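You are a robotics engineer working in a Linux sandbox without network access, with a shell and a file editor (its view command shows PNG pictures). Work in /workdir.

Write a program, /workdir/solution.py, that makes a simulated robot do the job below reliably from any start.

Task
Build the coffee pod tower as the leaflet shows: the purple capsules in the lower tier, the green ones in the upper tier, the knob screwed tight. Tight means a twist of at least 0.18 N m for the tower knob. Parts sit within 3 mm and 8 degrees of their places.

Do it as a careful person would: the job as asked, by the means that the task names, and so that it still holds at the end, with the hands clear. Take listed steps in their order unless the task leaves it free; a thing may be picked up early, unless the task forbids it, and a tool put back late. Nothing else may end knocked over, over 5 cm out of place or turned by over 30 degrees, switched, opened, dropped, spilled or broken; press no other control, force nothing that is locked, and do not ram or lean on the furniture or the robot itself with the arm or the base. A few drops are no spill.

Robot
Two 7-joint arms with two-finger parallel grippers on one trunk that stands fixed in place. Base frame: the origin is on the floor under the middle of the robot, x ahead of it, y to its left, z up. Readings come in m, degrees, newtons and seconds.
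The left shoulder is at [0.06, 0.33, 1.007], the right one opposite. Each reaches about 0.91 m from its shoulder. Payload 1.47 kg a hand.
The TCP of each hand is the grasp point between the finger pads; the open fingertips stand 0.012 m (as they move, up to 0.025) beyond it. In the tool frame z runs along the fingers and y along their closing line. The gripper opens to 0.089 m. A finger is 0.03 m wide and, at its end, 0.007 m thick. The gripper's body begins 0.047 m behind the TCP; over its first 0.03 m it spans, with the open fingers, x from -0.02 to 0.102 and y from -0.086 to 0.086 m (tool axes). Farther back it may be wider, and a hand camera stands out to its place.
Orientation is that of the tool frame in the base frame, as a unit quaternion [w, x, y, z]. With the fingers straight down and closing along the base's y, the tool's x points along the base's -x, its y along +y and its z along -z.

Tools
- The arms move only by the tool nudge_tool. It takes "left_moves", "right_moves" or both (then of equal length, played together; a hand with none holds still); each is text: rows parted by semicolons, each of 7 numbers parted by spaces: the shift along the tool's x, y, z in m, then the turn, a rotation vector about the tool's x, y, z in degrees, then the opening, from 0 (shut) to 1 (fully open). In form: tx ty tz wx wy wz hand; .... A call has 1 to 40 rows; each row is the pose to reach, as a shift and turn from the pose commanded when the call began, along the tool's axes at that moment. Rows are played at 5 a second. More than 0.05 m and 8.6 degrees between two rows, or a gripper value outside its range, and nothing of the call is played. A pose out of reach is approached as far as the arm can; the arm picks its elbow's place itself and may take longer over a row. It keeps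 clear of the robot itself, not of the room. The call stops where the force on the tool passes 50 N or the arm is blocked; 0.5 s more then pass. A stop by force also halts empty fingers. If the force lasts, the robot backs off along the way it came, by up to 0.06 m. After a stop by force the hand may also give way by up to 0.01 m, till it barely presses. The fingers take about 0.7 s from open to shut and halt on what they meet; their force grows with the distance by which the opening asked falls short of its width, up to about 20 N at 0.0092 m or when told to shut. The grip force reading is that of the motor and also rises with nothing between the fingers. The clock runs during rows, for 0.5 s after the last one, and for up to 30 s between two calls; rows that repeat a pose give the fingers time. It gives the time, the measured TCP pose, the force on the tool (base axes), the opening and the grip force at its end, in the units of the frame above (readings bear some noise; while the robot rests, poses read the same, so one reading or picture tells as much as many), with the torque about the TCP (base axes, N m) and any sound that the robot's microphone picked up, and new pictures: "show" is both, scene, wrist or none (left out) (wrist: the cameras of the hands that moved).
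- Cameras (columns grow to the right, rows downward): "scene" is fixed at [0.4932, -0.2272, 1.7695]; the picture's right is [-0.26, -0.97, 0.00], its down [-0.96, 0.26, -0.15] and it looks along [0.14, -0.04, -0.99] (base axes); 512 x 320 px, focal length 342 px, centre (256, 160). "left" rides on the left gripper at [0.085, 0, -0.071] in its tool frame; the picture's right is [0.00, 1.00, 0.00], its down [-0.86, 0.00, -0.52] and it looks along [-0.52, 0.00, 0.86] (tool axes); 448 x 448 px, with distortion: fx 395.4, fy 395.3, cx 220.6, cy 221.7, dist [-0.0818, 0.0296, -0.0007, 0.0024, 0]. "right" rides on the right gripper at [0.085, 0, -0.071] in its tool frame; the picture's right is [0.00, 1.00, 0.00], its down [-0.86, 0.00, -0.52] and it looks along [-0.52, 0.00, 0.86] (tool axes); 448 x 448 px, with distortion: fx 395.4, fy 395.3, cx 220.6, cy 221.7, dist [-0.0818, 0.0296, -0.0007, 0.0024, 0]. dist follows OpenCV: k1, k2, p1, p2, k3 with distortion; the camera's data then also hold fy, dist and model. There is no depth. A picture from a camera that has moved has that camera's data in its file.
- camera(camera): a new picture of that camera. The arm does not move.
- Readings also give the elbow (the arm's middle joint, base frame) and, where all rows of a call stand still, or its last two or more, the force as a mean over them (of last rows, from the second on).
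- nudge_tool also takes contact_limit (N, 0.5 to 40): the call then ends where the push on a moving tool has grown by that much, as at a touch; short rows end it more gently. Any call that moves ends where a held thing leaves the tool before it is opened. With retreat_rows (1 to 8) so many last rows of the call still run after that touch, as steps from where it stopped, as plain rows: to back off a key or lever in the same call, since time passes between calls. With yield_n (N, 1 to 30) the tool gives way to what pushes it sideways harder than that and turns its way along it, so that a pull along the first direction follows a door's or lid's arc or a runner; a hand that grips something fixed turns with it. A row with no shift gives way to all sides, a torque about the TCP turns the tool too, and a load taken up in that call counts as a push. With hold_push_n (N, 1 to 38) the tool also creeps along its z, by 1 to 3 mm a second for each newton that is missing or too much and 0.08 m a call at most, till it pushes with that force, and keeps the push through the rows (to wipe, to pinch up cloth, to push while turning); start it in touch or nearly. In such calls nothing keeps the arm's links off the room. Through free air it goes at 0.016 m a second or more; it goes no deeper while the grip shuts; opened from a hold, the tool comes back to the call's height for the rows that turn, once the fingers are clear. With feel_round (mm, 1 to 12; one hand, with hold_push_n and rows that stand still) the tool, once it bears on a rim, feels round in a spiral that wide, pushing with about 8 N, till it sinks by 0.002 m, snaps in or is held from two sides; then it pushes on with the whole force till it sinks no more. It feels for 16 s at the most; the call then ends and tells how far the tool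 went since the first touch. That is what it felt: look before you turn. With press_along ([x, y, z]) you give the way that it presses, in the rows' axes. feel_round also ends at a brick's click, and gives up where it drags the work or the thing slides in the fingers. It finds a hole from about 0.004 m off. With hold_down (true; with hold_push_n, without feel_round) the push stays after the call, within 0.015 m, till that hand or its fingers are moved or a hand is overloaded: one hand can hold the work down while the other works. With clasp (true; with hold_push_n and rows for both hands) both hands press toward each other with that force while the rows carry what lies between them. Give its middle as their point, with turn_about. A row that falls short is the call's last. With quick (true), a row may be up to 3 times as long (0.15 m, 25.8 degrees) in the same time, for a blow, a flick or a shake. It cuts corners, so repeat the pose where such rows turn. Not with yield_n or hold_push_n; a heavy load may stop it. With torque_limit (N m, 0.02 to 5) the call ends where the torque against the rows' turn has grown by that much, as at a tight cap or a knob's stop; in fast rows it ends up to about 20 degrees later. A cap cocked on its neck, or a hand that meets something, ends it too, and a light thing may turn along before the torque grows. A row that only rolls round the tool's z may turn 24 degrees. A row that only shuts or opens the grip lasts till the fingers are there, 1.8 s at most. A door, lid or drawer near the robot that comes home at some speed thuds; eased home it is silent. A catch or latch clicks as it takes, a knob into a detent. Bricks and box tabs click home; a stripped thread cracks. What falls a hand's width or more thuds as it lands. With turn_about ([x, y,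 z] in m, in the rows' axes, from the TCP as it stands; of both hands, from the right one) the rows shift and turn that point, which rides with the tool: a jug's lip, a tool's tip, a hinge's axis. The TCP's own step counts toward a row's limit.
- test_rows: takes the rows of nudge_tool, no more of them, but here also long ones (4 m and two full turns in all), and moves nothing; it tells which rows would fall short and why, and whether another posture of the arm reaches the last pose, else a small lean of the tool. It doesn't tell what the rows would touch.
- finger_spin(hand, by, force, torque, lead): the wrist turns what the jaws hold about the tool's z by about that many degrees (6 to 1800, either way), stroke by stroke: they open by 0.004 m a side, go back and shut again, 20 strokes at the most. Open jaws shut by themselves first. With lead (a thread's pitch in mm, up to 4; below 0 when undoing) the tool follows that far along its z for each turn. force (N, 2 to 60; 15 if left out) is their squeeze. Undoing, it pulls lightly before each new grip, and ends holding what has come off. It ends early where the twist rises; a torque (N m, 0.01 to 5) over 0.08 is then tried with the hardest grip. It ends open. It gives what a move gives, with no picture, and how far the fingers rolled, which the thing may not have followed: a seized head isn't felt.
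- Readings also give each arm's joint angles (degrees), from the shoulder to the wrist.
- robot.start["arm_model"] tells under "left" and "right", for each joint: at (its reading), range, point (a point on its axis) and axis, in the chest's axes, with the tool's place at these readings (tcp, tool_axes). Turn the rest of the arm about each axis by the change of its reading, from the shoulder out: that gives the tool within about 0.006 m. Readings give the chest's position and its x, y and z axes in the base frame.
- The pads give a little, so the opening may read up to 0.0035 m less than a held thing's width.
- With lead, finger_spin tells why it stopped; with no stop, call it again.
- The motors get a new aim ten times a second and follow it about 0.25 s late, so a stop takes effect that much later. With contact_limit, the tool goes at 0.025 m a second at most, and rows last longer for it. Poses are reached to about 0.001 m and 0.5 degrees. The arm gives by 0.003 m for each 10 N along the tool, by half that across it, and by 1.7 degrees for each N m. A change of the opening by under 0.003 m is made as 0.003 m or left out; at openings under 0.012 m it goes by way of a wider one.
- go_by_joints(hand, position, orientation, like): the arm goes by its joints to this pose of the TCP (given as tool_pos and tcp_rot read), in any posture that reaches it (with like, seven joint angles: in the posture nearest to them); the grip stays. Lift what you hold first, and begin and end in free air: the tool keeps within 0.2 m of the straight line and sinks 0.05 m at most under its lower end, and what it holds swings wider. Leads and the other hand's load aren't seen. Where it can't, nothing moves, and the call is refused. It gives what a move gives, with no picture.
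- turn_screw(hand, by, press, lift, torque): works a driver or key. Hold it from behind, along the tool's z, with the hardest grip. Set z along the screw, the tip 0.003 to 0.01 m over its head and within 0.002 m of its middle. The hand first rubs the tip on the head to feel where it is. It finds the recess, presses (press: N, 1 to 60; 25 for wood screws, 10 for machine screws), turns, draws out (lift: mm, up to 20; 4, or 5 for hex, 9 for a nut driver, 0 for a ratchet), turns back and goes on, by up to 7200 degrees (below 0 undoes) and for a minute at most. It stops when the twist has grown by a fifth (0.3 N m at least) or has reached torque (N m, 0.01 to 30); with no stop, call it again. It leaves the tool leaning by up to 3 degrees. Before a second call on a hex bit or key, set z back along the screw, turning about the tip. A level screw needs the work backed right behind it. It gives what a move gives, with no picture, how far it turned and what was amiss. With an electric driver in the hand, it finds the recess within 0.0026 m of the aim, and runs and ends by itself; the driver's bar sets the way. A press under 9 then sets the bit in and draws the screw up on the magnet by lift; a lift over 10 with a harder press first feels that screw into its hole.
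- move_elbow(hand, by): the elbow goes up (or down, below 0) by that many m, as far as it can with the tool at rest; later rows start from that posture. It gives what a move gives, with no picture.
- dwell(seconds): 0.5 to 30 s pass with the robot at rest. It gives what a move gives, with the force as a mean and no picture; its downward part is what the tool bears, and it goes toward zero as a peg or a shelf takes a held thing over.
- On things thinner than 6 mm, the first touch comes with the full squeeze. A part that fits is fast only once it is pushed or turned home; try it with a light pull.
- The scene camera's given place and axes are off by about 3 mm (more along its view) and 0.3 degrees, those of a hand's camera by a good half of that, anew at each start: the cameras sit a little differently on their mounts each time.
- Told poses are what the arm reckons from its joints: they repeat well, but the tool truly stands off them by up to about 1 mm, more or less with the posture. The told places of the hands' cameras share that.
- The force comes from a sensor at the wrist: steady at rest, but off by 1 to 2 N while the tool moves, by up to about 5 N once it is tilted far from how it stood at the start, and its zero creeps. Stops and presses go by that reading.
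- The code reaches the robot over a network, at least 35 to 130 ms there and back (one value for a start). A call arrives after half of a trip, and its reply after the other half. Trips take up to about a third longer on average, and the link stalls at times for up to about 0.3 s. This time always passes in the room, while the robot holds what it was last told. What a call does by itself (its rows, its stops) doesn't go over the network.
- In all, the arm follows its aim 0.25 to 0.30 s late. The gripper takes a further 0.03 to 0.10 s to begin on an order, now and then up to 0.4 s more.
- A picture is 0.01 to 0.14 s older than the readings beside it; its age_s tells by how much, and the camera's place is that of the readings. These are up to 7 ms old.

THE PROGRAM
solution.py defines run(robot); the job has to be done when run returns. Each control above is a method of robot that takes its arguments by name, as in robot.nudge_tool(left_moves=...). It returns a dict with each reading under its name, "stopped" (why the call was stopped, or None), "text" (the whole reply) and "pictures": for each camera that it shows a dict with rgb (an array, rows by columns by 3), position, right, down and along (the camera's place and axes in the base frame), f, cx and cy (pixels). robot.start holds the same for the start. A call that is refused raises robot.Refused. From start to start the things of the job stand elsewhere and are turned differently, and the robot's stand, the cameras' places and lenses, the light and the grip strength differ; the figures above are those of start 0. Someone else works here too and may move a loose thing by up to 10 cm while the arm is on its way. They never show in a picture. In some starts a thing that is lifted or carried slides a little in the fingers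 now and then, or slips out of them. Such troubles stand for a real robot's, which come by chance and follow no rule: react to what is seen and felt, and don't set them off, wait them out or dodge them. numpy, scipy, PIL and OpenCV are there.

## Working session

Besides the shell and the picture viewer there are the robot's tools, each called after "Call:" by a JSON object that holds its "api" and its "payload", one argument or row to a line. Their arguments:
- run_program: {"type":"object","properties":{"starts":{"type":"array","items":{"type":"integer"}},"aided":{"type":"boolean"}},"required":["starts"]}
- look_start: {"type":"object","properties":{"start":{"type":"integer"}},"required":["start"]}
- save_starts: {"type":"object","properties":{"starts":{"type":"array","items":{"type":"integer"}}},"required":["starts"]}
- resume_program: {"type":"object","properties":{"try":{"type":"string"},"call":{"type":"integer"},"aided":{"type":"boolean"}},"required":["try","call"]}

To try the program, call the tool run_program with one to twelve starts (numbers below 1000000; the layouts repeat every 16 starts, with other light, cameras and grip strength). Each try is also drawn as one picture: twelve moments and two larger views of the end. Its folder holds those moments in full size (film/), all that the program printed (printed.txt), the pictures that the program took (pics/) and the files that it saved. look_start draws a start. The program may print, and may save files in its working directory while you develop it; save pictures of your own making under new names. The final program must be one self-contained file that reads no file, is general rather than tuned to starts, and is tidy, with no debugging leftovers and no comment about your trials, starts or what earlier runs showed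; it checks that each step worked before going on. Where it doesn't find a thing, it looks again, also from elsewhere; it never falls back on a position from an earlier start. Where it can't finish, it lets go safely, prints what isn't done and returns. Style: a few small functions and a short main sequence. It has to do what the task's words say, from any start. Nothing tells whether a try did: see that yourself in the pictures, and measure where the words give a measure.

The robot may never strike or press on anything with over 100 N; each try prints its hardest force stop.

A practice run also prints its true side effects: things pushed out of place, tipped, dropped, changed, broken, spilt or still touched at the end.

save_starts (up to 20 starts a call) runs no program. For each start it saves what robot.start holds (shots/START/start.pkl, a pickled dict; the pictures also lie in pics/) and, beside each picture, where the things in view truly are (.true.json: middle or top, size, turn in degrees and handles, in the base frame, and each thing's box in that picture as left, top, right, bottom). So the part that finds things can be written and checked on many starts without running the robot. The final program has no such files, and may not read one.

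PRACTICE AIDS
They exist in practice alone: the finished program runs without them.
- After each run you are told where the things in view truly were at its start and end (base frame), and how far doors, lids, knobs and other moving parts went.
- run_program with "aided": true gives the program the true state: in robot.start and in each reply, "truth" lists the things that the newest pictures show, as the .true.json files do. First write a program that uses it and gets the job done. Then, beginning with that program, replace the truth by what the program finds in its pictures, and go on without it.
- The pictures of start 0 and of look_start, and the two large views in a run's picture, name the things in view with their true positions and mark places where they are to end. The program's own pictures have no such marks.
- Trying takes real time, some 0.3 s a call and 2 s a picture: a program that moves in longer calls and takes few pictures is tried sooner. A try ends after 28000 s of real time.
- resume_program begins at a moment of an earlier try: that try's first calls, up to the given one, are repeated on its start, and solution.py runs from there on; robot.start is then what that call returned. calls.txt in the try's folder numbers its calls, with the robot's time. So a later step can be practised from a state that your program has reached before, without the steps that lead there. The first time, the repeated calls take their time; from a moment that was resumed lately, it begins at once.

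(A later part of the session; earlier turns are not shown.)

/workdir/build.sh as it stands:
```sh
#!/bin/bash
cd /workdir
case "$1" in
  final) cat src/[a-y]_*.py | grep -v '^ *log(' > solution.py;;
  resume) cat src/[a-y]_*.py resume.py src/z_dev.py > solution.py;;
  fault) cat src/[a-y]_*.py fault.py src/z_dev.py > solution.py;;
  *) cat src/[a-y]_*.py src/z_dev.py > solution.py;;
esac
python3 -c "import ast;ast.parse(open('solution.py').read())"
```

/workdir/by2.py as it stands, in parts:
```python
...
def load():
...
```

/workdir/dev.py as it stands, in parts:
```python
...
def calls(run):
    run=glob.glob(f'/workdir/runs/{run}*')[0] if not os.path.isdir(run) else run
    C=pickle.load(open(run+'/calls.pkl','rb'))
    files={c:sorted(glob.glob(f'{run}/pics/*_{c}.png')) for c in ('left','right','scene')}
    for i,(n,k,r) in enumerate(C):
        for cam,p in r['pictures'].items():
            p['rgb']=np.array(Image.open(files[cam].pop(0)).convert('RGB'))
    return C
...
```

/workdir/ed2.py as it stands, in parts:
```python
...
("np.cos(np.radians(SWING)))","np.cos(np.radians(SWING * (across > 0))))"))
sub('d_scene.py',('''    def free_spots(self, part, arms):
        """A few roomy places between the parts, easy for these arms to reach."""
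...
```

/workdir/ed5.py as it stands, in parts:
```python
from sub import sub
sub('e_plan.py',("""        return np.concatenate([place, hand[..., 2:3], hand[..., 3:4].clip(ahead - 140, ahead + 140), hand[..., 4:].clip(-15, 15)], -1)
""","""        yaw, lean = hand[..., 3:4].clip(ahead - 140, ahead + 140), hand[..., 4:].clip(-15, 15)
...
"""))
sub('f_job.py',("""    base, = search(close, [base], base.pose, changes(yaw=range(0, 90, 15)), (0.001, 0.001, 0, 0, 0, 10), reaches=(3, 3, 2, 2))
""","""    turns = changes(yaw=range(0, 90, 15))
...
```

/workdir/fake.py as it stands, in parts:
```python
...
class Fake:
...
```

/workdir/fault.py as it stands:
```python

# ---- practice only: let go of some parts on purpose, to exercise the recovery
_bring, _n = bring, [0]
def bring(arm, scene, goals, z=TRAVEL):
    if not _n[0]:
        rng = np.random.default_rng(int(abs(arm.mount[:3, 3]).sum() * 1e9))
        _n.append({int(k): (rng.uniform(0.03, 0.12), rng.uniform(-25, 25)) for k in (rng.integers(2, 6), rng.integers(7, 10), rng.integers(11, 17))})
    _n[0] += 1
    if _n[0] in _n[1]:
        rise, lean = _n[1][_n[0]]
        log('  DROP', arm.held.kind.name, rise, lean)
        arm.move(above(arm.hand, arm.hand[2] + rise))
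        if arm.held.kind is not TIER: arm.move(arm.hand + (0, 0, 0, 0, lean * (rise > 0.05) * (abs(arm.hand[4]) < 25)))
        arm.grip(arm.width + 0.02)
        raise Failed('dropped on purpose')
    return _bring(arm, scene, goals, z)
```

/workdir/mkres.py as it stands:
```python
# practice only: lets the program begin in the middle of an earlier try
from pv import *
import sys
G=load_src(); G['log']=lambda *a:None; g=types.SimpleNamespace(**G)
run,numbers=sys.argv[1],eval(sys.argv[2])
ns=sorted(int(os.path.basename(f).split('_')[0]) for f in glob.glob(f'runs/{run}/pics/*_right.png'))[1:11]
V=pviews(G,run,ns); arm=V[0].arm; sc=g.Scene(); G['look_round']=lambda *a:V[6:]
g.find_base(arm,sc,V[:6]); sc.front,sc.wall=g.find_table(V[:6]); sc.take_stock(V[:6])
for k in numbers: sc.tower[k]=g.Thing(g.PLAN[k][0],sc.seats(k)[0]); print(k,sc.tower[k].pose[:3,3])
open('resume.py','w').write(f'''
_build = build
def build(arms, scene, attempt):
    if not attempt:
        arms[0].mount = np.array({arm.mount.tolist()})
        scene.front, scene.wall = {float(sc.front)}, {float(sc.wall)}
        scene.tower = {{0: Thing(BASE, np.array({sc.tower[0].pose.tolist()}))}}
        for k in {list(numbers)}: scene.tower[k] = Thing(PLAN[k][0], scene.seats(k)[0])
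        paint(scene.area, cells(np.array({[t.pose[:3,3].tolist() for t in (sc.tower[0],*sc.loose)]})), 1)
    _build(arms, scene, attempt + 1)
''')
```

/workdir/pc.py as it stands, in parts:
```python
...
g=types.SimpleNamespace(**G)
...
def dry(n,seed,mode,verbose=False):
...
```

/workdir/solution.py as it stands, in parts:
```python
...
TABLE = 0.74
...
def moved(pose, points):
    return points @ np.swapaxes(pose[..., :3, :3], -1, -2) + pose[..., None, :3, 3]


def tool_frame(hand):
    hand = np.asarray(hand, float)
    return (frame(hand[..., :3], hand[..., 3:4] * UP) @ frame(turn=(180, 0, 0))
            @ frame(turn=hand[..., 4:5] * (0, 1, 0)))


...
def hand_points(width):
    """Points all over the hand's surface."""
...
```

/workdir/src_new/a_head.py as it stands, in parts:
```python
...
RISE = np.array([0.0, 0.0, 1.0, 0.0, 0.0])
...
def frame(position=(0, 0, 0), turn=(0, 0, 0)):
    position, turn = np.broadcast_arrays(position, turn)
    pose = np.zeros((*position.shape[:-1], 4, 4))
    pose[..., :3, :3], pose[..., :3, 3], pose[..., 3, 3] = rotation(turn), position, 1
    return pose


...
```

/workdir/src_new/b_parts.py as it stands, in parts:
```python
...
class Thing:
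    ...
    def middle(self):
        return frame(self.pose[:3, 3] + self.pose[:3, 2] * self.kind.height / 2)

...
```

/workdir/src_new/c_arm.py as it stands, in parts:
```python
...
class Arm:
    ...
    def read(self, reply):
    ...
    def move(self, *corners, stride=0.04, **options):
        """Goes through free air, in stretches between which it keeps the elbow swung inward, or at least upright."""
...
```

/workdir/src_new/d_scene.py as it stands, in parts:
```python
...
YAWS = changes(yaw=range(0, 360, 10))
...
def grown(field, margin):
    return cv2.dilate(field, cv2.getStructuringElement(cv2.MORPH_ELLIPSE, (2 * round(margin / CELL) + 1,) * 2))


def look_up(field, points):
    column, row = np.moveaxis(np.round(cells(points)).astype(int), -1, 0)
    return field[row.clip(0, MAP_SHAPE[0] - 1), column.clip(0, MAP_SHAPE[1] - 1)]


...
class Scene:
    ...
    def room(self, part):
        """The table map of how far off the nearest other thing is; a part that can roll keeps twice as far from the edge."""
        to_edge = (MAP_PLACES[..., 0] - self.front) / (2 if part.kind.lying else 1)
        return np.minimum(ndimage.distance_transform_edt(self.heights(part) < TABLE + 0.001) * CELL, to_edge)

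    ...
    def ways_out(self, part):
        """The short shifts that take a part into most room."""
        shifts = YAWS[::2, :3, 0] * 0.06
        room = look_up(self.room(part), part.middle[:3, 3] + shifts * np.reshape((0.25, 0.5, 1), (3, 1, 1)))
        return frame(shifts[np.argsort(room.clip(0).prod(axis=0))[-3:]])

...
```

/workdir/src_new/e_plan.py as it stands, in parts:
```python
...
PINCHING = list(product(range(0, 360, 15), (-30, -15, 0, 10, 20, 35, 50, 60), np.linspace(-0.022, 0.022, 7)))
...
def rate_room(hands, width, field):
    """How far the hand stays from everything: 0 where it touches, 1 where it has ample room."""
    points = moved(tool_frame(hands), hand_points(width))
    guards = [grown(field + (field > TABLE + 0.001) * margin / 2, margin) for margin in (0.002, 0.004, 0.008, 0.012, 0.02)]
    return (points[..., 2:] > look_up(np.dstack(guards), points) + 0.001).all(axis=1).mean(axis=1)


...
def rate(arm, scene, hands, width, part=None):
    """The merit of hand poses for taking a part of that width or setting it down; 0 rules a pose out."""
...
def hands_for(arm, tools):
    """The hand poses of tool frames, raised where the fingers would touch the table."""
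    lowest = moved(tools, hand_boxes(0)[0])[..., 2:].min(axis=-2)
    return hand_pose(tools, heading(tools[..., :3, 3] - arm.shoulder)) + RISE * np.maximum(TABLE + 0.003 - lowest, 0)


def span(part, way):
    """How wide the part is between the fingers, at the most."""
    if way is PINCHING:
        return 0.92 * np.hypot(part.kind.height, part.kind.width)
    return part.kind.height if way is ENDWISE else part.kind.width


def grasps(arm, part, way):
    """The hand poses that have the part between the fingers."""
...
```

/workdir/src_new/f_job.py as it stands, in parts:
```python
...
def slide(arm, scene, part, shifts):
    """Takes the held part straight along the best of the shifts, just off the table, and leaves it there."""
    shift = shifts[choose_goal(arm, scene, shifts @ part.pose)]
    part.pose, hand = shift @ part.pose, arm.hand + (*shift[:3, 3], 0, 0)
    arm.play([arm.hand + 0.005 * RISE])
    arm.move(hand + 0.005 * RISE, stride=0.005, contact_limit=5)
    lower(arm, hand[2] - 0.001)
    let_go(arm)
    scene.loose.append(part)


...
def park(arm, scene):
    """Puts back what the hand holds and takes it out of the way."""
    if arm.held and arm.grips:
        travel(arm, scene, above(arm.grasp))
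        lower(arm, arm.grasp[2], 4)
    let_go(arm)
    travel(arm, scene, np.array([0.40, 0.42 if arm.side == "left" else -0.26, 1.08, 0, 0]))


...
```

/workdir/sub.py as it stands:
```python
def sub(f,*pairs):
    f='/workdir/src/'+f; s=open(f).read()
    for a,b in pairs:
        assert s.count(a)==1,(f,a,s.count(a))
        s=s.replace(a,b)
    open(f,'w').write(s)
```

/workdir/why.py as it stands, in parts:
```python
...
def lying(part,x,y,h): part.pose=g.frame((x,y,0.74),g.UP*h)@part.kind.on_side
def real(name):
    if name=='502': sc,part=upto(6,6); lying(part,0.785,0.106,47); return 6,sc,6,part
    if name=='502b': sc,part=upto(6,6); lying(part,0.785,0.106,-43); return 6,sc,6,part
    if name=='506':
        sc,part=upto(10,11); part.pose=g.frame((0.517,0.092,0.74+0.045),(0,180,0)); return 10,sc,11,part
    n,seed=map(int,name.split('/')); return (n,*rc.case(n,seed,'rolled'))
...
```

Call:
{"api": "resume_program", "payload": {
  "try": "042_start506",
  "call": 223
}}

```text
start 506: the program ran to its end; ended at 981 s after 305 calls; force stops 0; side effects: none; picture: runs/043_start506/film.png
truly, at the start (base frame, m): pod tower base middle [0.529, -0.21, 0.799], turned 9.0 degrees; pod tier middle [0.679, -0.039, 0.755], turned -168.0 degrees; purple coffee capsule middle [0.545, -0.03, 0.762], turned -27.0 degrees; purple coffee capsule middle [0.53, -0.345, 0.762], turned -43.0 degrees; purple coffee capsule middle [0.439, -0.019, 0.762], turned -169.0 degrees; purple coffee capsule middle [0.396, -0.464, 0.762], turned -130.0 degrees; pod tier middle [0.673, -0.428, 0.755], turned 46.0 degrees; green coffee capsule middle [0.385, -0.302, 0.762], turned -52.0 degrees; green coffee capsule middle [0.408, -0.15, 0.762], turned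 -86.0 degrees; green coffee capsule middle [0.477, -0.438, 0.762], turned -6.0 degrees; green coffee capsule middle [0.442, 0.062, 0.762], turned 131.0 degrees; spacer sleeve middle [0.375, 0.051, 0.756], turned -83.0 degrees; tower knob middle [0.458, -0.318, 0.755], turned -94.0 degrees; label middle [0.56, 0.115, 0.815], turned -90.0 degrees; label feeder middle [0.596, 0.115, 0.777], turned -90.0 degrees
truly, at the end (base frame, m): pod tower base middle [0.529, -0.21, 0.798], turned 9.0 degrees; pod tier middle [0.529, -0.21, 0.769], turned -172.0 degrees; purple coffee capsule middle [0.487, -0.178, 0.779], turned -32.0 degrees; purple coffee capsule middle [0.561, -0.167, 0.779], turned -42.0 degrees; purple coffee capsule middle [0.497, -0.252, 0.779], turned -165.0 degrees; pod tier middle [0.529, -0.21, 0.831], turned 9.0 degrees; green coffee capsule middle [0.487, -0.178, 0.841], turned -47.0 degrees; green coffee capsule middle [0.56, -0.167, 0.841], turned -137.0 degrees; green coffee capsule middle [0.498, -0.251, 0.841], turned -5.0 degrees; green coffee capsule middle [0.572, -0.241, 0.841], turned 161.0 degrees; spacer sleeve middle [0.529, -0.21, 0.8], turned -82.0 degrees; tower knob middle [0.529, -0.21, 0.867], turned 40.0 degrees; mailer right inner wall middle [0.503, 0.232, 0.741], turned to 0.0 degrees (shut 90.0, open 0.0); label middle [0.562, 0.117, 0.815], turned -93.0 degrees
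truly, parts that move: mailer right inner wall turns from 90 (shut) to 0 (open) degrees: 0 at the start, 0 to 0 on the way, 0 at the end; mailer right outer wall turns from 90 (shut) to 0 (open) degrees: 0 at the start, 0 to 0 on the way, 0 at the end; mailer right wall top turns from 90 (shut) to 0 (open) degrees: 0 at the start, 0 to 0 on the way, 0 at the end; mailer front wall turns from 90 (shut) to 0 (open) degrees: 0 at the start, 0 to 0 on the way, 0 at the end; mailer right front ear turns from 90 (shut) to 0 (open) degrees: -0 at the start, -0 to -0 on the way, -0 at the end
Held up: stopped in row 2 (right hand): the force on the tool changed by as much as was asked; the commanded pose now lies on the row's line, as far along as the tool got.
The tower is built and its knob is tight.
```

```bash
cd /workdir; cat v/recA.txt v/recB.txt; paste v/cmpA.txt v/cmpB.txt; ls v/reg_done; grep -n "real time" runs/043_start506/log.txt; awk '/STEP/{c++} c==1' runs/043_start506/log.txt | cut -c1-260 | head -50
```

```text
037_start402 18
037_start404 19
037_start405 18
028_start18 18
028_start20 24
028_start22 20
028_start23 22
028_start25 20
028_start26 27
src_038 028_start18 13 107s	src_new 028_start18 13 161s
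src_038 028_start20 24 88s	src_new 028_start20 24 127s
src_038 028_start22 15 134s	src_new 028_start22 15 178s
src_038 028_start23 17 117s	src_new 028_start23 17 195s
src_038 028_start25 15 110s	src_new 028_start25 15 188s
src_038 028_start26 22 126s	src_new 028_start26 22 213s
src_038 037_start400 18 73s	src_new 037_start400 18 119s
src_038 037_start402 18 55s	src_new 037_start402 18 98s
src_038 037_start404 19 49s	src_new 037_start404 19 75s
src_038 037_start405 18 46s	src_new 037_start405 18 68s
src_038 037_start406 19 58s	src_new 037_start406 19 99s
src_038 037_start407 16 25s	src_new 037_start407 16 50s
src_038 037_start408 16 61s	src_new 037_start408 16 91s
src_038 037_start409 14 22s	src_new 037_start409 14 42s
src_038 037_start410 18 88s	src_new 037_start410 18 108s
src_038 037_start411 14 23s	src_new 037_start411 14 39s
v/reg_done
364:real time 2314.2155277729034
STEP green capsule
#44 move_ right -0.031 t 492.3 [0.528, -0.212, 0.9601] [-88, -33, 88, 113, 35, 72, -121] ey -0.1678 F 0.2 w 0.0888 
#45 nudge 7 t 494.4 [0.5125, -0.0368, 0.9479] [-84, -50, 92, 99, 51, 82, -53] ey -0.098 F -0.2 w 0.076 
#46 move_ right 0.042 t 495.6 [0.5123, -0.037, 0.9484] [-86, -38, 103, 100, 38, 74, -46] ey -0.1393 F 0.0 w 0.076 
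#47 nudge 6 t 497.6 [0.5016, 0.0869, 0.9393] [-91, -52, 107, 80, 49, 84, 3] ey -0.091 F 0.0 w 0.076 
#48 move_ right 0.026 t 498.7 [0.5025, 0.087, 0.9395] [-96, -44, 119, 81, 38, 78, 8] ey -0.116 F 0.2 w 0.076 
#49 nudge 4 t 500.4 [0.5014, 0.0882, 0.823] [-96, -51, 124, 89, 46, 64, 4] ey -0.0891 F 0.0 w 0.076 
#50 camera right
#51 nudge 2 t 502.4 [0.5019, 0.0871, 0.8234] [-96, -51, 124, 90, 46, 64, 4] ey -0.0891 F 0.1 w 0.076 
  grasp [ 0.5019  0.0875  0.7732 13.7639  0.    ]
#52 nudge 13 3 t 505.8 [0.5023, 0.0865, 0.773] [-98, -55, 128, 90, 48, 59, 2] ey -0.0801 F 0.0 w 0.076 
#53 nudge 1 t 507.1 [0.5029, 0.0844, 0.7733] [-98, -55, 128, 90, 48, 60, 3] ey -0.0791 F 1.3 w 0.0412 
#54 nudge 1 t 508.2 [0.503, 0.0849, 0.7777] [-98, -54, 128, 90, 48, 60, 3] ey -0.0812 F -0.4 w 0.0412 
#55 nudge 13 5 t 509.4 [0.502, 0.0866, 0.7781] [-98, -55, 127, 90, 48, 60, 3] ey -0.0799 F -0.2 w 0.0412 ["stopped in row 2 (right hand): the force on the tool changed by as much as was asked; the commanded pose now lies on the row's line, as far along as the 
FAILED stopped in row 2 (right hand): the force on the tool changed by as much as was asked; the commanded pose now lies on the row's line, as far along as the tool got
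#56 nudge 6 t 511.2 [0.5023, 0.0884, 0.9399] [-95, -45, 118, 81, 39, 78, 8] ey -0.1119 F 0.0 w 0.0412 
#57 nudge 39 4 t 516.2 [0.5026, 0.088, 0.8574] [-96, -49, 122, 87, 43, 68, 5] ey -0.0959 F 0.5 w 0.0412 ["stopped in row 21 (right hand): the force on the tool changed by as much as was asked; the commanded pose now lies on the row's line, as far along as the 
#58 nudge 1 t 517.2 [0.5026, 0.088, 0.8573] [-96, -49, 122, 87, 43, 68, 5] ey -0.0959 F 0.2 w 0.0548 ['heard: thud']
#59 nudge 1 t 518.1 [0.5017, 0.0883, 0.8919] [-95, -47, 120, 85, 42, 72, 6] ey -0.1029 F -0.3 w 0.0548 
#60 nudge 3 t 519.3 [0.503, 0.0886, 0.9409] [-95, -45, 118, 80, 39, 78, 8] ey -0.1122 F 0.0 w 0.0548 
#61 nudge 13 t 522.6 [0.4012, -0.2616, 1.0783] [-47, -38, 41, 122, 24, 89, -13] ey -0.1979 F 0.2 w 0.0548 
#62 nudge 1 t 523.4 [0.3996, 0.4202, 1.0802] [-2, -25, -10, 122, -4, 83, -10] ey 0.3371 F -0.3 w 0.0888 
#63 nudge 2 t 524.5 [0.3996, 0.4202, 1.0802] [-2, -25, -10, 122, -4, 83, -10] ey 0.3371 F 0.0 w 0.0888 
#64 nudge 9 t 527.0 [0.4498, -0.2401, 1.1313] [-65, -46, 54, 108, 27, 91, 40] ey -0.1409 F -0.2 w 0.0888 
#65 move_ right 0.039 t 528.1 [0.4498, -0.2397, 1.1316] [-51, -34, 50, 110, 16, 86, 50] ey -0.1981 F 0.1 w 0.0888 
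#66 nudge 3 t 529.5 [0.4247, -0.2445, 1.141] [-49, -48, 50, 116, 11, 82, 58] ey -0.1571 F 0.1 w 0.0888 
#67 move_ right 0.039 t 530.7 [0.4242, -0.2439, 1.1407] [-34, -37, 45, 116, -1, 81, 69] ey -0.2161 F 0.0 w 0.0888 
#68 nudge 3 t 532.0 [0.4006, -0.25, 1.14] [-32, -48, 47, 124, -6, 77, 71] ey -0.196 F 0.0 w 0.0888 
#69 move_ right 0.03 t 533.1 [0.4004, -0.2504, 1.1399] [-20, -40, 42, 124, -16, 79, 80] ey -0.2439 F -0.1 w 0.0888 
#70 nudge 2 t 534.2 [0.4003, -0.2504, 1.1401] [-20, -40, 42, 124, -16, 79, 80] ey -0.243 F -0.3 w 0.0888 
#71 camera right
#72 nudge 3 t 535.8 [0.5198, -0.2501, 1.1401] [-22, -27, 39, 124, -26, 53, 68] ey -0.2631 F 0.2 w 0.0888 
#73 move_ right -0.024 t 537.0 [0.5198, -0.2496, 1.1403] [-39, -36, 50, 125, -10, 50, 57] ey -0.2071 F -0.2 w 0.0888 
#74 nudge 2 t 538.3 [0.5597, -0.2506, 1.14] [-41, -30, 50, 123, -13, 42, 52] ey -0.2239 F -0.3 w 0.0888 
#75 camera right
#76 nudge 3 t 539.7 [0.5799, -0.2003, 1.14] [-30, -22, 44, 122, -9, 34, 35] ey -0.261 F 0.2 w 0.0888 
#77 move_ right -0.029 t 541.0 [0.58, -0.2, 1.1394] [-50, -33, 58, 122, 16, 35, 17] ey -0.1959 F -0.4 w 0.0888 
#78 nudge 4 t 542.5 [0.6001, -0.1502, 1.141] [-41, -19, 55, 117, 16, 32, 0] ey -0.2531 F -0.2 w 0.0888 
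#79 camera right
#80 move_ right -0.029 t 543.9 [0.6001, -0.1497, 1.1406] [-59, -32, 66, 115, 40, 39, -16] ey -0.1879 F -0.2 w 0.0888 
#81 nudge 6 t 545.9 [0.5596, 0.0199, 1.1404] [-61, -27, 82, 103, 37, 46, -16] ey -0.1931 F -0.1 w 0.0888 
#82 camera right
#83 nudge 5 t 547.7 [0.3994, 0.0205, 1.1398] [-23, -42, 51, 120, 43, 58, -22] ey -0.224 F -0.2 w 0.0888 
#84 camera right
#85 nudge 5 t 549.6 [0.4012, -0.1471, 1.1397] [-26, -57, 36, 134, 38, 64, -16] ey -0.2061 F 0.1 w 0.0888 
#86 move_ right 0.037 t 550.9 [0.4013, -0.1471, 1.1398] [-9, -49, 28, 136, 23, 57, -4] ey -0.277 F 0.0 w 0.0888 
#87 nudge 2 t 551.9 [0.3996, -0.1802, 1.1397] [-11, -52, 26, 138, 21, 58, -2] ey -0.2689 F 0.0 w 0.0888 
#88 camera right
#89 nudge 8 t 554.4 [0.4688, -0.1861, 1.0655] [-30, -20, 45, 116, 8, 72, 43] ey -0.2641 F 0.2 w 0.0888 
#90 move_ right -0.028 t 555.6 [0.469, -0.186, 1.0654] [-53, -33, 59, 115, 24, 77, 30] ey -0.193 F 0.1 w 0.0888 
```

```bash
cd /workdir && python3 - <<'E'
from dev import *
C=pickle.load(open('runs/043_start506/calls.pkl','rb'))
for i in range(51,60):
    n,k,r=C[i]; print(i,n,r['right_tool_pos'],r['right_wrist_force'],r['right_ft_torque'],r['right_width'],r['right_gripper_force'], k.get('right_moves','')[-70:])
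E
grep -n "stock" runs/043_start506/log.txt | cut -c1-300
cat > cmp2.py <<'E'
from dev import *
n=0
for f in sorted(glob.glob('v/cmp_src_038_*.pkl')):
    A=pickle.load(open(f,'rb')); B=pickle.load(open(f.replace('src_038','src_new'),'rb')); run=f[14:-4]
    for (what,i,a),(_,_,b) in zip(A,B):
        show=lambda t:(t[0][:3],np.round(t[1]*1000).astype(int).tolist(),round(float(t[2][2]),1),round(float(t[3]),2) if isinstance(t[3],float) else t[3])
        same=lambda s,t:s[0]==t[0] and np.linalg.norm(s[1]-t[1])<(0.002 if what=='stock' else 0.0007) and s[2]@t[2]>0.99 and (what=='stock' or s[3]==t[3])
        da=[show(s) for s in a if not any(same(s,t) for t in b)]; db=[show(s) for s in b if not any(same(s,t) for t in a)]; n+=len(a)
        if da or db: print(run,what,i,'old',da,'new',db)
print(n)
E
python3 cmp2.py
```

```text
51 nudge_tool [0.5019, 0.0871, 0.8234] [0.3, -0.3, 0.1] [0.04, 0.03, 0.0] 0.076 0.0 23 0.85266; 0.00032 0.00081 -0.00022 -0.10001 -0.12747 0.01723 0.85266
52 nudge_tool [0.5023, 0.0865, 0.773] [0.4, -0.2, 0.0] [0.03, 0.05, 0.0] 0.076 0.0 53 0.85266; -0.00012 0.00019 0.05018 -0.21373 0.00000 -0.00053 0.85266
53 nudge_tool [0.5029, 0.0844, 0.7733] [-1.1, -4.9, 1.3] [0.16, -0.03, -0.04] 0.0412 28.1 0.00000 0.00000 0.00000 0.00000 0.00000 0.00000 0.13483
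54 nudge_tool [0.503, 0.0849, 0.7777] [0.7, -3.3, -0.4] [0.16, 0.06, -0.06] 0.0412 27.7 0.00002 0.00002 -0.00500 0.25446 -0.00000 0.00089 0.13483
55 nudge_tool [0.502, 0.0866, 0.7781] [0.1, -0.2, -0.2] [0.04, 0.02, 0.0] 0.0412 28.3  0.13483; -0.05041 -0.03240 -0.00044 -0.34114 0.16058 -0.22784 0.13483
56 nudge_tool [0.5023, 0.0884, 0.9399] [0.5, -0.2, 0.0] [0.02, 0.07, 0.0] 0.0412 27.8  0.13483; 0.00012 -0.00089 -0.16190 -0.00000 -0.00000 -0.32411 0.13483
57 nudge_tool [0.5026, 0.088, 0.8574] [0.2, 0.0, 0.5] [0.05, 0.03, 0.01] 0.0412 28.6 053 0.13483; 0.00041 -0.00062 0.16668 0.21373 0.00000 -0.00053 0.13483
58 nudge_tool [0.5026, 0.088, 0.8573] [0.3, -0.3, 0.2] [0.04, 0.04, 0.0] 0.0548 0.1 0.00000 0.00000 0.00000 0.00000 0.00000 0.00000 0.62022
59 nudge_tool [0.5017, 0.0883, 0.8919] [0.4, 0.0, -0.3] [0.01, 0.06, 0.0] 0.0548 0.1 -0.00008 0.00006 -0.03500 0.09999 -0.00000 -0.00022 0.62022
49:  stock 0.326 -0.52 [('lea', 816, -117, 1, 0.71), ('lab', 558, 114, 1, 0.67), ('gre', 516, 91, -1, 0.7), ('kno', 458, -320, 0, 0.69)]
116:  stock 0.326 -0.52 [('lea', 816, -116, 1, 0.76), ('lab', 560, 116, 1, 0.57), ('gre', 518, 81, 0, 0.71), ('kno', 457, -320, 0, 0.74)]
028_start23 stock 281 old [('kno', [705, 299, 755], 0.0, 0.39)] new [('kno', [507, 146, 755], 0.0, 0.39)]
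736
```

```bash
cd /workdir && python3 - <<'E'
from sub import sub
sub('f_job.py',('arm.move(hand + 0.005 * RISE, stride=0.005, contact_limit=5)','arm.move(hand + 0.005 * RISE, stride=0.005, contact_limit=12)'),
('    if arm.held and arm.grips:\n','    if arm.held and arm.grips and arm.hand[2] > arm.grasp[2] + 0.008:\n'))
s=open('mkres.py').read()
s+='''if len(sys.argv)>3: open('resume.py','a').write(f"""
class _Done(BaseException): pass
_add, _run0 = add_part, run
def add_part(arms, scene, number):
    _add(arms, scene, number)
    if number == {sys.argv[3]}: raise _Done
def run(robot):
    try: _run0(robot)
    except _Done: print('stopped for practice')
""")
'''
open('mkres.py','w').write(s)
E
python3 mkres.py 042_start506 "range(1,11)" 11 >/dev/null && ./build.sh resume
```

```text
(no output)
```

Call:
{"api": "resume_program", "payload": {
  "try": "042_start506",
  "call": 223
}}

```text
start 506: the program ran to its end; ended at 626 s after 119 calls; force stops 0; side effects: none; picture: runs/044_start506/film.png
truly, at the start (base frame, m): pod tower base middle [0.529, -0.21, 0.799], turned 9.0 degrees; pod tier middle [0.679, -0.039, 0.755], turned -168.0 degrees; purple coffee capsule middle [0.545, -0.03, 0.762], turned -27.0 degrees; purple coffee capsule middle [0.53, -0.345, 0.762], turned -43.0 degrees; purple coffee capsule middle [0.439, -0.019, 0.762], turned -169.0 degrees; purple coffee capsule middle [0.396, -0.464, 0.762], turned -130.0 degrees; pod tier middle [0.673, -0.428, 0.755], turned 46.0 degrees; green coffee capsule middle [0.385, -0.302, 0.762], turned -52.0 degrees; green coffee capsule middle [0.408, -0.15, 0.762], turned -86.0 degrees; green coffee capsule middle [0.477, -0.438, 0.762], turned -6.0 degrees; green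 coffee capsule middle [0.442, 0.062, 0.762], turned 131.0 degrees; spacer sleeve middle [0.375, 0.051, 0.756], turned -83.0 degrees; tower knob middle [0.458, -0.318, 0.755], turned -94.0 degrees; label middle [0.56, 0.115, 0.815], turned -90.0 degrees; label feeder middle [0.596, 0.115, 0.777], turned -90.0 degrees
truly, at the end (base frame, m): pod tower base middle [0.529, -0.21, 0.798], turned 9.0 degrees; pod tier middle [0.529, -0.21, 0.769], turned -171.0 degrees; purple coffee capsule middle [0.487, -0.179, 0.779], turned -32.0 degrees; purple coffee capsule middle [0.561, -0.167, 0.779], turned -41.0 degrees; purple coffee capsule middle [0.497, -0.253, 0.779], turned -165.0 degrees; purple coffee capsule middle [0.572, -0.242, 0.779], turned 142.0 degrees; pod tier middle [0.529, -0.21, 0.831], turned 9.0 degrees; green coffee capsule middle [0.487, -0.179, 0.841], turned -47.0 degrees; green coffee capsule middle [0.56, -0.168, 0.841], turned -137.0 degrees; green coffee capsule middle [0.498, -0.252, 0.841], turned -5.0 degrees; green coffee capsule middle [0.571, -0.241, 0.841], turned 154.0 degrees; spacer sleeve middle [0.529, -0.21, 0.8], turned -82.0 degrees; tower knob middle [0.458, -0.318, 0.755], turned -94.0 degrees; mailer front wall middle [0.402, 0.445, 0.741], turned to 0.0 degrees (shut 90.0, open 0.0); mailer right front ear middle [0.403, 0.315, 0.741], turned to -0.0 degrees (shut 90.0, open 0.0); mailer middle [0.503, 0.445, 0.741], turned -90.0 degrees
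truly, parts that move: mailer right inner wall turns from 90 (shut) to 0 (open) degrees: 0 at the start, 0 to 0 on the way, 0 at the end; mailer front wall turns from 90 (shut) to 0 (open) degrees: 0 at the start, 0 to 0 on the way, 0 at the end; mailer right wall top turns from 90 (shut) to 0 (open) degrees: 0 at the start, 0 to 0 on the way, 0 at the end; mailer right front ear turns from 90 (shut) to 0 (open) degrees: -0 at the start, -0 to -0 on the way, -0 at the end; mailer right outer wall turns from 90 (shut) to 0 (open) degrees: 0 at the start, 0 to 0 on the way, 0 at the end; mailer left front ear turns from 90 (shut) to 0 (open) degrees: -0 at the start, -0 to -0 on the way, -0 at the end; mailer left outer wall turns from 90 (shut) to 0 (open) degrees: 0 at the start, 0 to 0 on the way, 0 at the end; mailer back wall turns from 90 (shut) to 0 (open) degrees: -0 at the start, -0 to -0 on the way, -0 at the end
stopped for practice
```

```bash
cd /workdir; grep -v "^#" runs/044_start506/log.txt | cut -c1-200; awk '/STEP/{c++} c==1' runs/044_start506/log.txt | grep "^#" | sed -n 8,22p | cut -c1-200; ps aux --sort=-%cpu | head -4
```

```text
  tower shift [0.5214 0.4026] -0.3 0.79
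  review 8 [-0.1951 -0.0701  0.0601] 0.87
  review 9 [ 0.4298 -0.1596  0.1901] 0.86
  review 10 [0.1594 0.2122 0.5439] 0.88
  review 11 [-0.0119 -0.769   0.113 ] 0.18
  stock 0.326 -0.52 [('lea', 816, -117, 1, 0.7), ('lab', 558, 114, 1, 0.66), ('gre', 516, 91, -1, 0.65), ('kno', 458, -320, 0, 0.72)]
STEP green capsule
  grasp [ 0.5017  0.0876  0.7732 12.0504  0.    ]
  pick look green capsule [0.4579 0.1127 0.785 ] shift [-1.7692  1.4911] 0.83
  grasp [  0.4482   0.1185   0.7685 -31.1459  60.    ]
  place [   0.5856   -0.3751    0.7721 -160.      -39.5   ]
  pick look green capsule [ 0.5761 -0.3801  0.7582] shift [ 4.1198 -0.1124] 0.90
  pick look green capsule [ 0.576  -0.3802  0.7578] shift [-0.1608 -0.0402] 0.92
  grasp [  0.6201  -0.3638   0.7752  20.2957 -30.    ]
  in hand [1.3481 0.074  0.4342] [ 0.      1.335  -0.4322] 0.85
  place [ 0.6055 -0.3755  0.7889 10.4292 50.0316]
  pick look green capsule [ 0.6147 -0.3745  0.74  ] shift [ 0.7219 -0.4622] 0.89
  grasp [ 0.6147 -0.3745  0.794  29.2129  0.    ]
  in hand [-0.5279 -0.1483  0.0092] [-0.    -0.25  -0.012] 0.86
  tower shift [-0.7197 -0.2838] 0.0 0.78
  place [ 0.5696 -0.2425  0.873  48.7939  0.25  ]
  gap 1.1626707828283657e-05
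  tower shift [-0.1494 -0.1662] -0.0 0.78
  seated [ 0.0422 -0.0186] -0.7 0.89
real time 874.7179763317108
#52 nudge 2 t 505.1 [0.5013, 0.0876, 0.8235] [-96, -52, 124, 89, 46, 65, 6] ey -0.088 F 0.0 w 0.076 
#53 nudge 13 3 t 508.4 [0.5015, 0.0881, 0.7725] [-97, -56, 127, 90, 50, 60, 4] ey -0.0771 F 0.1 w 0.076 
#54 nudge 1 t 509.6 [0.5019, 0.0853, 0.7728] [-97, -56, 127, 91, 50, 60, 3] ey -0.0782 F 1.5 w 0.0416 
#55 nudge 1 t 510.8 [0.5022, 0.0853, 0.7765] [-97, -56, 126, 90, 50, 60, 4] ey -0.078 F -0.3 w 0.0416 
#56 nudge 14 12 t 514.3 [0.4444, 0.1079, 0.7791] [-87, -52, 124, 97, 50, 58, 8] ey -0.0781 F -0.1 w 0.0416 
#57 nudge 2 3 t 515.7 [0.4445, 0.1079, 0.7727] [-88, -53, 125, 98, 51, 57, 6] ey -0.0769 F 0.5 w 0.0416 ["stopped in row 2 (right hand): the force on the tool changed by as much as was asked; the comm
#58 nudge 1 t 516.8 [0.4446, 0.1079, 0.7727] [-88, -53, 125, 98, 51, 57, 6] ey -0.0769 F 0.1 w 0.0552 
#59 nudge 1 t 517.6 [0.4443, 0.1074, 0.8076] [-86, -50, 122, 97, 48, 61, 8] ey -0.0848 F 0.3 w 0.0552 
#60 nudge 5 t 519.3 [0.4453, 0.1083, 0.9402] [-83, -42, 113, 89, 39, 76, 13] ey -0.116 F 0.0 w 0.0552 
#61 nudge 6 t 522.5 [0.4495, 0.1176, 0.9397] [-73, -53, 102, 89, 39, 73, 61] ey -0.084 F 0.3 w 0.064 
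#62 move_ right 0.036 t 523.7 [0.4493, 0.1181, 0.9396] [-78, -42, 115, 90, 24, 67, 69] ey -0.1131 F 0.0 w 0.064 
#63 nudge 4 t 525.3 [0.4499, 0.1171, 0.9401] [-65, -56, 106, 93, 12, 62, 81] ey -0.0801 F -0.3 w 0.064 
#64 move_ right 0.039 t 526.5 [0.4498, 0.1177, 0.9401] [-71, -45, 118, 93, -5, 61, 92] ey -0.1021 F -0.3 w 0.064 
#65 nudge 4 t 528.0 [0.4501, 0.1178, 0.9408] [-65, -59, 113, 93, -14, 62, 102] ey -0.073 F -0.2 w 0.064 
#66 move_ right 0.032 t 529.1 [0.4503, 0.1173, 0.9412] [-70, -50, 123, 92, -27, 66, 109] ey -0.086 F 0.2 w 0.064 
USER       PID %CPU %MEM    VSZ   RSS TTY      STAT START   TIME COMMAND
root      9889  0.4  0.0      0     0 ?        I    05:23   1:44 [kdamond.0]
root         1  0.4  0.3  67640 15184 ?        S<Ll Dec24   4:54 /process_api --firecracker-init --addr 0.0.0.0:2024 --max-ws-buffer-size 32768 --block-local-connections --log-vsock-port 5002 --control-vsock-port 5001 --listen-vsock-port 2024 --tcp-readiness-only --auth-required
```

```bash
cd /workdir && awk '{d=$2-p; p=$2; if (d>6) print $1,$2,d,$4}' runs/044_start506/calls.txt | tail -8; python3 mkres.py 042_start502 "range(1,6)" 6 >/dev/null && ./build.sh resume
```

```text
35 70.5 23.6 move_elbow
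48 98.0 7.1 nudge_tool
138 264.5 8 nudge_tool
268 495.1 31.2 move_elbow
301 556.6 6.9 nudge_tool
306 568.3 6.1 nudge_tool
```

Call:
{"api": "resume_program", "payload": {
  "try": "042_start502",
  "call": 149
}}

```text
start 502: the program ran to its end; ended at 1161 s after 472 calls; force stops 0; side effects: none; picture: runs/045_start502/film.png
truly, at the start (base frame, m): pod tower base middle [0.721, -0.188, 0.799], turned -92.0 degrees; pod tier middle [0.792, -0.03, 0.755], turned -94.0 degrees; purple coffee capsule middle [0.561, -0.067, 0.762], turned 180.0 degrees; purple coffee capsule middle [0.493, -0.255, 0.762], turned -164.0 degrees; purple coffee capsule middle [0.569, 0.071, 0.762], turned 6.0 degrees; purple coffee capsule middle [0.506, -0.342, 0.762], turned -116.0 degrees; pod tier middle [0.777, -0.341, 0.755], turned -73.0 degrees; green coffee capsule middle [0.595, -0.412, 0.762], turned 76.0 degrees; green coffee capsule middle [0.826, -0.145, 0.762], turned 169.0 degrees; green coffee capsule middle [0.59, -0.282, 0.762], turned -65.0 degrees; green coffee capsule middle [0.634, -0.054, 0.762], turned 89.0 degrees; spacer sleeve middle [0.792, 0.117, 0.756], turned -44.0 degrees; tower knob middle [0.481, -0.097, 0.755], turned 63.0 degrees; label middle [0.66, 0.165, 0.815], turned -90.0 degrees; label feeder middle [0.696, 0.165, 0.777], turned -90.0 degrees; mailer right inner wall middle [0.603, 0.282, 0.741], turned to 0.0 degrees (shut 90.0, open 0.0)
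truly, at the end (base frame, m): spacer sleeve middle [0.785, 0.106, 0.751], turned -43.0 degrees; tower knob middle [0.481, -0.097, 0.755], turned 63.0 degrees
truly, parts that move: mailer right inner wall turns from 90 (shut) to 0 (open) degrees: 0 at the start, 0 to 0 on the way, 0 at the end; mailer right outer wall turns from 90 (shut) to 0 (open) degrees: 0 at the start, 0 to 0 on the way, 0 at the end; mailer right wall top turns from 90 (shut) to 0 (open) degrees: 0 at the start, 0 to 0 on the way, 0 at the end; mailer right front ear turns from 90 (shut) to 0 (open) degrees: -0 at the start, -0 to -0 on the way, -0 at the end; mailer front wall turns from 90 (shut) to 0 (open) degrees: 0 at the start, 0 to 0 on the way, 0 at the end; mailer right lid wing turns from 90 (shut) to 0 (open) degrees: 0 at the start, 0 to 0 on the way, 0 at the end
Held up: neither hand can take the spacer.
Held up: neither hand can take the spacer.
Held up: neither hand can take the spacer.
Held up: neither hand can take the spacer.
Held up: neither hand can take the spacer.
Held up: neither hand can take the spacer.
Held up: neither hand can take the spacer.
Held up: neither hand can take the spacer.
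Held up: neither hand can take the spacer.
Held up: neither hand can take the spacer.
Not done: placing part 6 (spacer), placing part 7 (tier), placing part 8 (green capsule), placing part 9 (green capsule), placing part 10 (green capsule), placing part 11 (green capsule), placing part 12 (knob), tightening the knob.
```

```bash
cd /workdir; grep -v "^#" runs/045_start502/log.txt | grep -v review | cut -c1-330 | head -24; grep "real time" runs/045_start502/log.txt; awk '{d=$2-p; p=$2; if (d>6) print $1,$2,d,$4}' runs/045_start502/calls.txt | tail -22 | tr '\n' ';'; uptime
```

```text
  tower shift [-6.3744  1.1064] -0.9 0.80
  stock 0.42800000000000005 -0.466 [('lea', 919, -171, 1, 0.81), ('lab', 658, 165, 1, 0.64), ('tie', 792, -29, 1, 0.72), ('gre', 589, -281, 1, 0.71), ('gre', 633, -53, 1, 0.63), ('gre', 825, -143, 1, 0.63), ('gre', 594, -411, 1, 0.62), ('kno', 480, -97, 0, 0.69), ('spa', 781, 110, 1, 0.49)]
STEP spacer
  pick look tier [ 0.7912 -0.0287  0.74  ] shift [-0.3363  0.2191] 0.73
  grasp [ 0.786  -0.034   0.78   45.7157 30.    ]
  in hand [ 0.999  -0.4097  0.3832] [-0.     -0.5899 -0.0651] 0.73
  place [ 0.5597 -0.171   0.7795 45.8049 30.5899]
FAILED neither hand can take the spacer
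  tower shift [-0.1194 -0.0476] 0.0 0.79
  stock 0.42800000000000005 -0.466 [('lea', 919, -170, 1, 0.82), ('lab', 658, 165, 1, 0.64), ('tie', 565, -165, 1, 0.64), ('gre', 589, -281, 1, 0.7), ('gre', 826, -144, 1, 0.62), ('gre', 595, -412, 1, 0.63), ('gre', 634, -54, 1, 0.6), ('kno', 481, -97, 0, 0.73), ('spa', 784, 107, 0, 0.61)]
STEP spacer
FAILED neither hand can take the spacer
  tower shift [-0.0911  0.0729] -0.0 0.79
  stock 0.42800000000000005 -0.466 [('lea', 919, -171, 1, 0.83), ('lab', 658, 165, 1, 0.63), ('tie', 564, -166, 1, 0.61), ('gre', 633, -54, 1, 0.72), ('gre', 589, -281, 1, 0.7), ('gre', 594, -412, 1, 0.68), ('gre', 825, -144, 1, 0.66), ('kno', 480, -97, 0, 0.64), ('spa', 783, 106, 0, 0.57)]
STEP spacer
FAILED neither hand can take the spacer
  tower shift [0.1658 0.1174] 0.0 0.79
  stock 0.42800000000000005 -0.466 [('lea', 919, -177, 1, 0.74), ('lab', 658, 165, 1, 0.63), ('tie', 564, -165, 1, 0.6), ('gre', 589, -281, 1, 0.67), ('gre', 825, -143, 1, 0.64), ('gre', 594, -411, 1, 0.62), ('gre', 633, -53, 1, 0.6), ('kno', 480, -97, 0, 0.65), ('spa', 780, 112, 0, 0.62)]
STEP spacer
FAILED neither hand can take the spacer
  tower shift [ 0.1435 -0.2636] 0.0 0.79
  stock 0.42800000000000005 -0.466 [('lea', 920, -177, 1, 0.77), ('lab', 659, 165, 1, 0.63), ('tie', 565, -166, 1, 0.62), ('gre', 589, -281, 1, 0.68), ('gre', 826, -143, 1, 0.62), ('gre', 594, -412, 1, 0.61), ('gre', 634, -54, 1, 0.61), ('kno', 480, -97, 0, 0.68), ('spa', 784, 106, 0, 0.63)]
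STEP spacer
FAILED neither hand can take the spacer
real time 3241.722655773163
38 71.4 23.4 nudge_tool;52 109.0 15.6 nudge_tool;54 121.8 11.8 nudge_tool;194 372.4 33.5 nudge_tool;206 394.9 6.8 nudge_tool;255 483.4 30.8 nudge_tool;298 562.8 30.8 nudge_tool;343 644.2 30.8 nudge_tool;387 725.2 30.7 nudge_tool;430 804.8 30.8 nudge_tool;482 908.0 30.8 nudge_tool;527 989.9 30.8 nudge_tool;570 1069.7 30.8 nudge_tool;616 1153.3 30.7 nudge_tool; 12:48:57 up 19:56,  0 users,  load average: 0.00, 0.07, 0.12
```

```bash
cd /workdir && python3 - <<'E'
from sub import sub
sub('e_plan.py',('''    points = moved(tool_frame(hands), hand_points(width))
    guards = [grown(field + (field > TABLE + 0.001) * margin / 2, margin) for margin in (0.002, 0.004, 0.008, 0.012, 0.02)]
    return (points[..., 2:] > look_up(np.dstack(guards), points) + 0.001).all(axis=1).mean(axis=1)
''','''    margins, surface = (0.002, 0.004, 0.008, 0.012, 0.02), hand_points(width)
    guards = np.dstack([grown(field + (field > TABLE + 0.001) * margin / 2, margin) for margin in margins]) + 0.001
    clouds = (moved(tool, surface) for tool in tool_frame(hands))
    return np.array([(points[:, 2:] > look_up(guards, points)).all(axis=0).mean() for points in clouds])
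'''))
sub('d_scene.py',('prod(axis=0))[-3:]','prod(axis=0))[-5:]'))
E
export OMP_NUM_THREADS=1 OPENBLAS_NUM_THREADS=1
cat > q.py <<'E'
from why import *
import pc,why
for name in sys.argv[1:]:
    n,sc,step,part=real(name); pc.case=lambda *a:(sc,step,part); pc.dry(n,0,name)
E
(timeout 170 python3 offline.py normal 6 2 10 13 > v/o1.txt 2>&1 & timeout 170 python3 q.py 13/5 506 502 6/0 4/1 8/0 > v/o2.txt 2>&1; wait); cut -c1-330 v/o1.txt v/o2.txt
./build.sh final; wc -l solution.py; awk 'length>130' solution.py; grep -n " log(" solution.py; python3 -m pyflakes solution.py 2>&1 | head; diff final_038.py solution.py | grep -c '^[<>]'
```

```text
6 40s 320 calls 1754 rows; qmin [-157.  -69.   30.   46.  -37.   32. -136.] qmax [ -4. -16. 157. 142. 105.  97. 164.] elbow 0.179 W 0.125 left 262 
    | tie g(-53,30) p(7,30) | pur g(-19,0) p(-47,0) | pur g(44,0) p(49,0) | pur g(18,10) p(-40,10) | pur g(-25,10) p(35,10) | spa g(-31,20) p(-4,20) g(-24,0) p(7,-0) | tie g(-25,30) p(33,30) g(24,30) p(37,30) | gre g(33,20) p(25,20) | gre g(-37,0) p(-37,-0) | gre g(41,0) p(49,0) | gre g(102,-10) p(120,-10) | kno g(-149,-30) p(-6
2 36s 290 calls 1596 rows; qmin [-139.  -84.   30.   72.  -30.   32. -151.] qmax [-14. -16. 130. 149. 116. 104. 140.] elbow 0.241 W 0.138 left 54 
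    | tie g(26,40) p(59,40) | pur g(64,-10) p(93,-10) | pur g(42,0) p(72,0) | pur g(24,-20) p(-17,-20) | pur g(-31,0) p(25,-0) | spa g(31,0) p(49,0) | tie g(41,0) p(-1,-0) | gre g(-2,0) p(5,-0) | gre g(-29,0) p(-37,-0) | gre g(-39,0) p(52,0) | gre g(-32,-20) p(-46,-20) | kno g(28,-30) p(18,-30) g(-161,-30) p(-75,60) g(-63,0) p(6
10 36s 308 calls 1585 rows; qmin [-144.  -87.   27.   56.  -43.   28. -154.] qmax [ -4. -16. 139. 149. 109. 106. 134.] elbow 0.229 W 0.125 left 78 
    | tie g(27,40) p(36,40) | pur g(53,0) p(32,0) | pur g(-41,0) p(-29,0) | pur g(12,0) p(60,0) | pur g(86,-10) p(-40,-10) | spa g(-70,0) p(-24,0) | tie g(-5,10) p(-65,10) | gre g(-83,0) p(-118,0) | gre g(-16,-20) p(-29,-20) | gre g(64,-10) p(70,-10) | gre g(18,0) p(50,0) | kno g(-95,-20) p(-67,-20) g(-68,65) p(-49,-25) g(-49,0)
13 34s 269 calls 1505 rows; qmin [-147.  -73.   25.   56.  -27.   32. -140.] qmax [ -9. -18. 139. 147. 149. 107. 144.] elbow 0.186 W 0.128 left 56 
    | tie g(40,40) p(49,40) | pur g(50,0) p(47,0) | pur g(24,0) p(-56,-0) | pur g(19,0) p(41,0) | pur g(47,-20) p(-56,-20) | spa g(-79,0) p(-31,0) | tie g(-10,0) p(9,0) | gre g(-20,10) p(-46,10) | gre g(1,0) p(41,0) | gre g(2,0) p(-37,-0) | gre g(69,-10) p(27,-10) | kno g(45,-30) p(19,60) g(18,0) p(60,-0)
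[tower 152] 13/5 13 0 8 green capsule [ 758. -132.] wall 337  ok 22s g(7,0) p(17,0) g(48,0) p(-23,-0) g(59,-20) p(67,-20) g(7,10) g(7,10) p(27,10) g(27,-30) p(20,51) g(30,0) p(37,0)
506 10 0 11 green capsule [517.  92.] wall 613  ok 11s g(15,0) g(-30,60) p(-160,-40) g(20,-30) p(10,51) g(20,0) p(50,0)
502 6 0 6 spacer [785. 106.] wall 575 h47 FAILED neither hand can take the spacer 14s g(46,30) p(46,30)
[tower 276] 6/0 6 0 6 spacer [863.  49.] wall 518  ok 19s g(46,30) p(46,30) g(-34,40) p(46,40) g(121,-30) p(-40,60) g(-40,0) p(-1,-0)
[tower 371] 4/1 4 0 6 spacer [ 439. -452.] wall 19  ok 13s g(79,-30) g(-71,60) p(-80,-30) g(-80,0) p(-79,0)
[tower 268] 8/0 8 0 8 green capsule [ 516. -449.] wall 22  ok 22s g(10,-10) p(41,-10) g(7,-10) p(1,-10) g(-154,30) p(-89,30) g(81,-30) g(81,-10) p(81,-10) g(-99,-30) p(-80,51) g(-100,0) p(-109,0)
1265 solution.py
python3.13: No module named pyflakes
105
```

```bash
cd /workdir && cat > q2.py <<'E'
from why import *
for (x,y,fx) in ((0.785,0.106,0),(0.784,0.107,-0.001),(0.783,0.106,-0.001),(0.780,0.112,-0.001)):
    n,sc,step,part=real('502'); lying(part,x,y,47); sc.fixtures[1].pose[0,3]+=fx; F=Fake(G,n); arms=(g.Arm(F,'right'),g.Arm(F,'left')); g.park(arms[1],sc)
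    sc.loose=[t for t in sc.loose if t.kind is not g.TIER]
    arm=arms[1]; H=g.grasps(arm,part,g.PINCHING); W=g.span(part,g.PINCHING); m=g.rate(arm,sc,H,W,part); print(x,y,[(round(h[3]),round(h[4]),round(g.PINCHING[k][2]*1000)) for k,h in enumerate(H) if m[k]>0])
    shifts=g.YAWS[::2,:3,0]*0.06; room=g.look_up(sc.room(part),part.middle[:3,3]+shifts*np.reshape((0.25,0.5,1),(3,1,1))).clip(0).prod(0)
    print('  room',(room/room.max()).round(2))
    if m.any():
        ends=g.hands_for(arm,g.frame(shifts)@g.tool_frame(H[m>0])[:,None]); print('  ends',g.rate(arm,sc,ends,W,part).max(0).round(2))
E
OMP_NUM_THREADS=1 python3 q2.py
```

```text
0.785 0.106 [(-43, 20, 22), (-28, 20, 22), (-13, 20, 22), (2, 20, 22)]
  room [0.96 1.   0.71 0.45 0.21 0.06 0.   0.   0.   0.   0.01 0.08 0.18 0.32 0.52 0.63 0.66 0.77]
  ends [0.   0.   0.   0.   0.58 0.   0.   0.   0.   0.   0.   0.   0.69 0.   0.   0.   0.   0.  ]
0.784 0.107 [(-28, 20, 22), (-13, 20, 22), (2, 20, 22)]
  room [1.   0.95 0.72 0.46 0.2  0.06 0.   0.   0.   0.   0.01 0.06 0.15 0.31 0.49 0.67 0.66 0.77]
  ends [0.   0.   0.   0.   0.59 0.   0.   0.   0.   0.   0.   0.   0.   0.01 0.   0.   0.   0.  ]
0.783 0.106 [(-28, 20, 22), (-13, 20, 22), (2, 20, 22)]
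  room [0.98 1.   0.7  0.43 0.2  0.05 0.   0.   0.   0.   0.01 0.07 0.18 0.32 0.52 0.66 0.69 0.81]
  ends [0.   0.   0.   0.   0.61 0.   0.   0.   0.   0.   0.   0.   0.2  0.05 0.   0.   0.   0.  ]
0.78 0.112 []
  room [1.   0.88 0.65 0.4  0.16 0.04 0.   0.   0.   0.   0.   0.03 0.1  0.22 0.37 0.58 0.67 0.8 ]
```

```bash
cd /workdir && ./build.sh final && rm -rf src_046 && cp -r src src_046 && cp solution.py final_046.py
```

```text
(no output)
```

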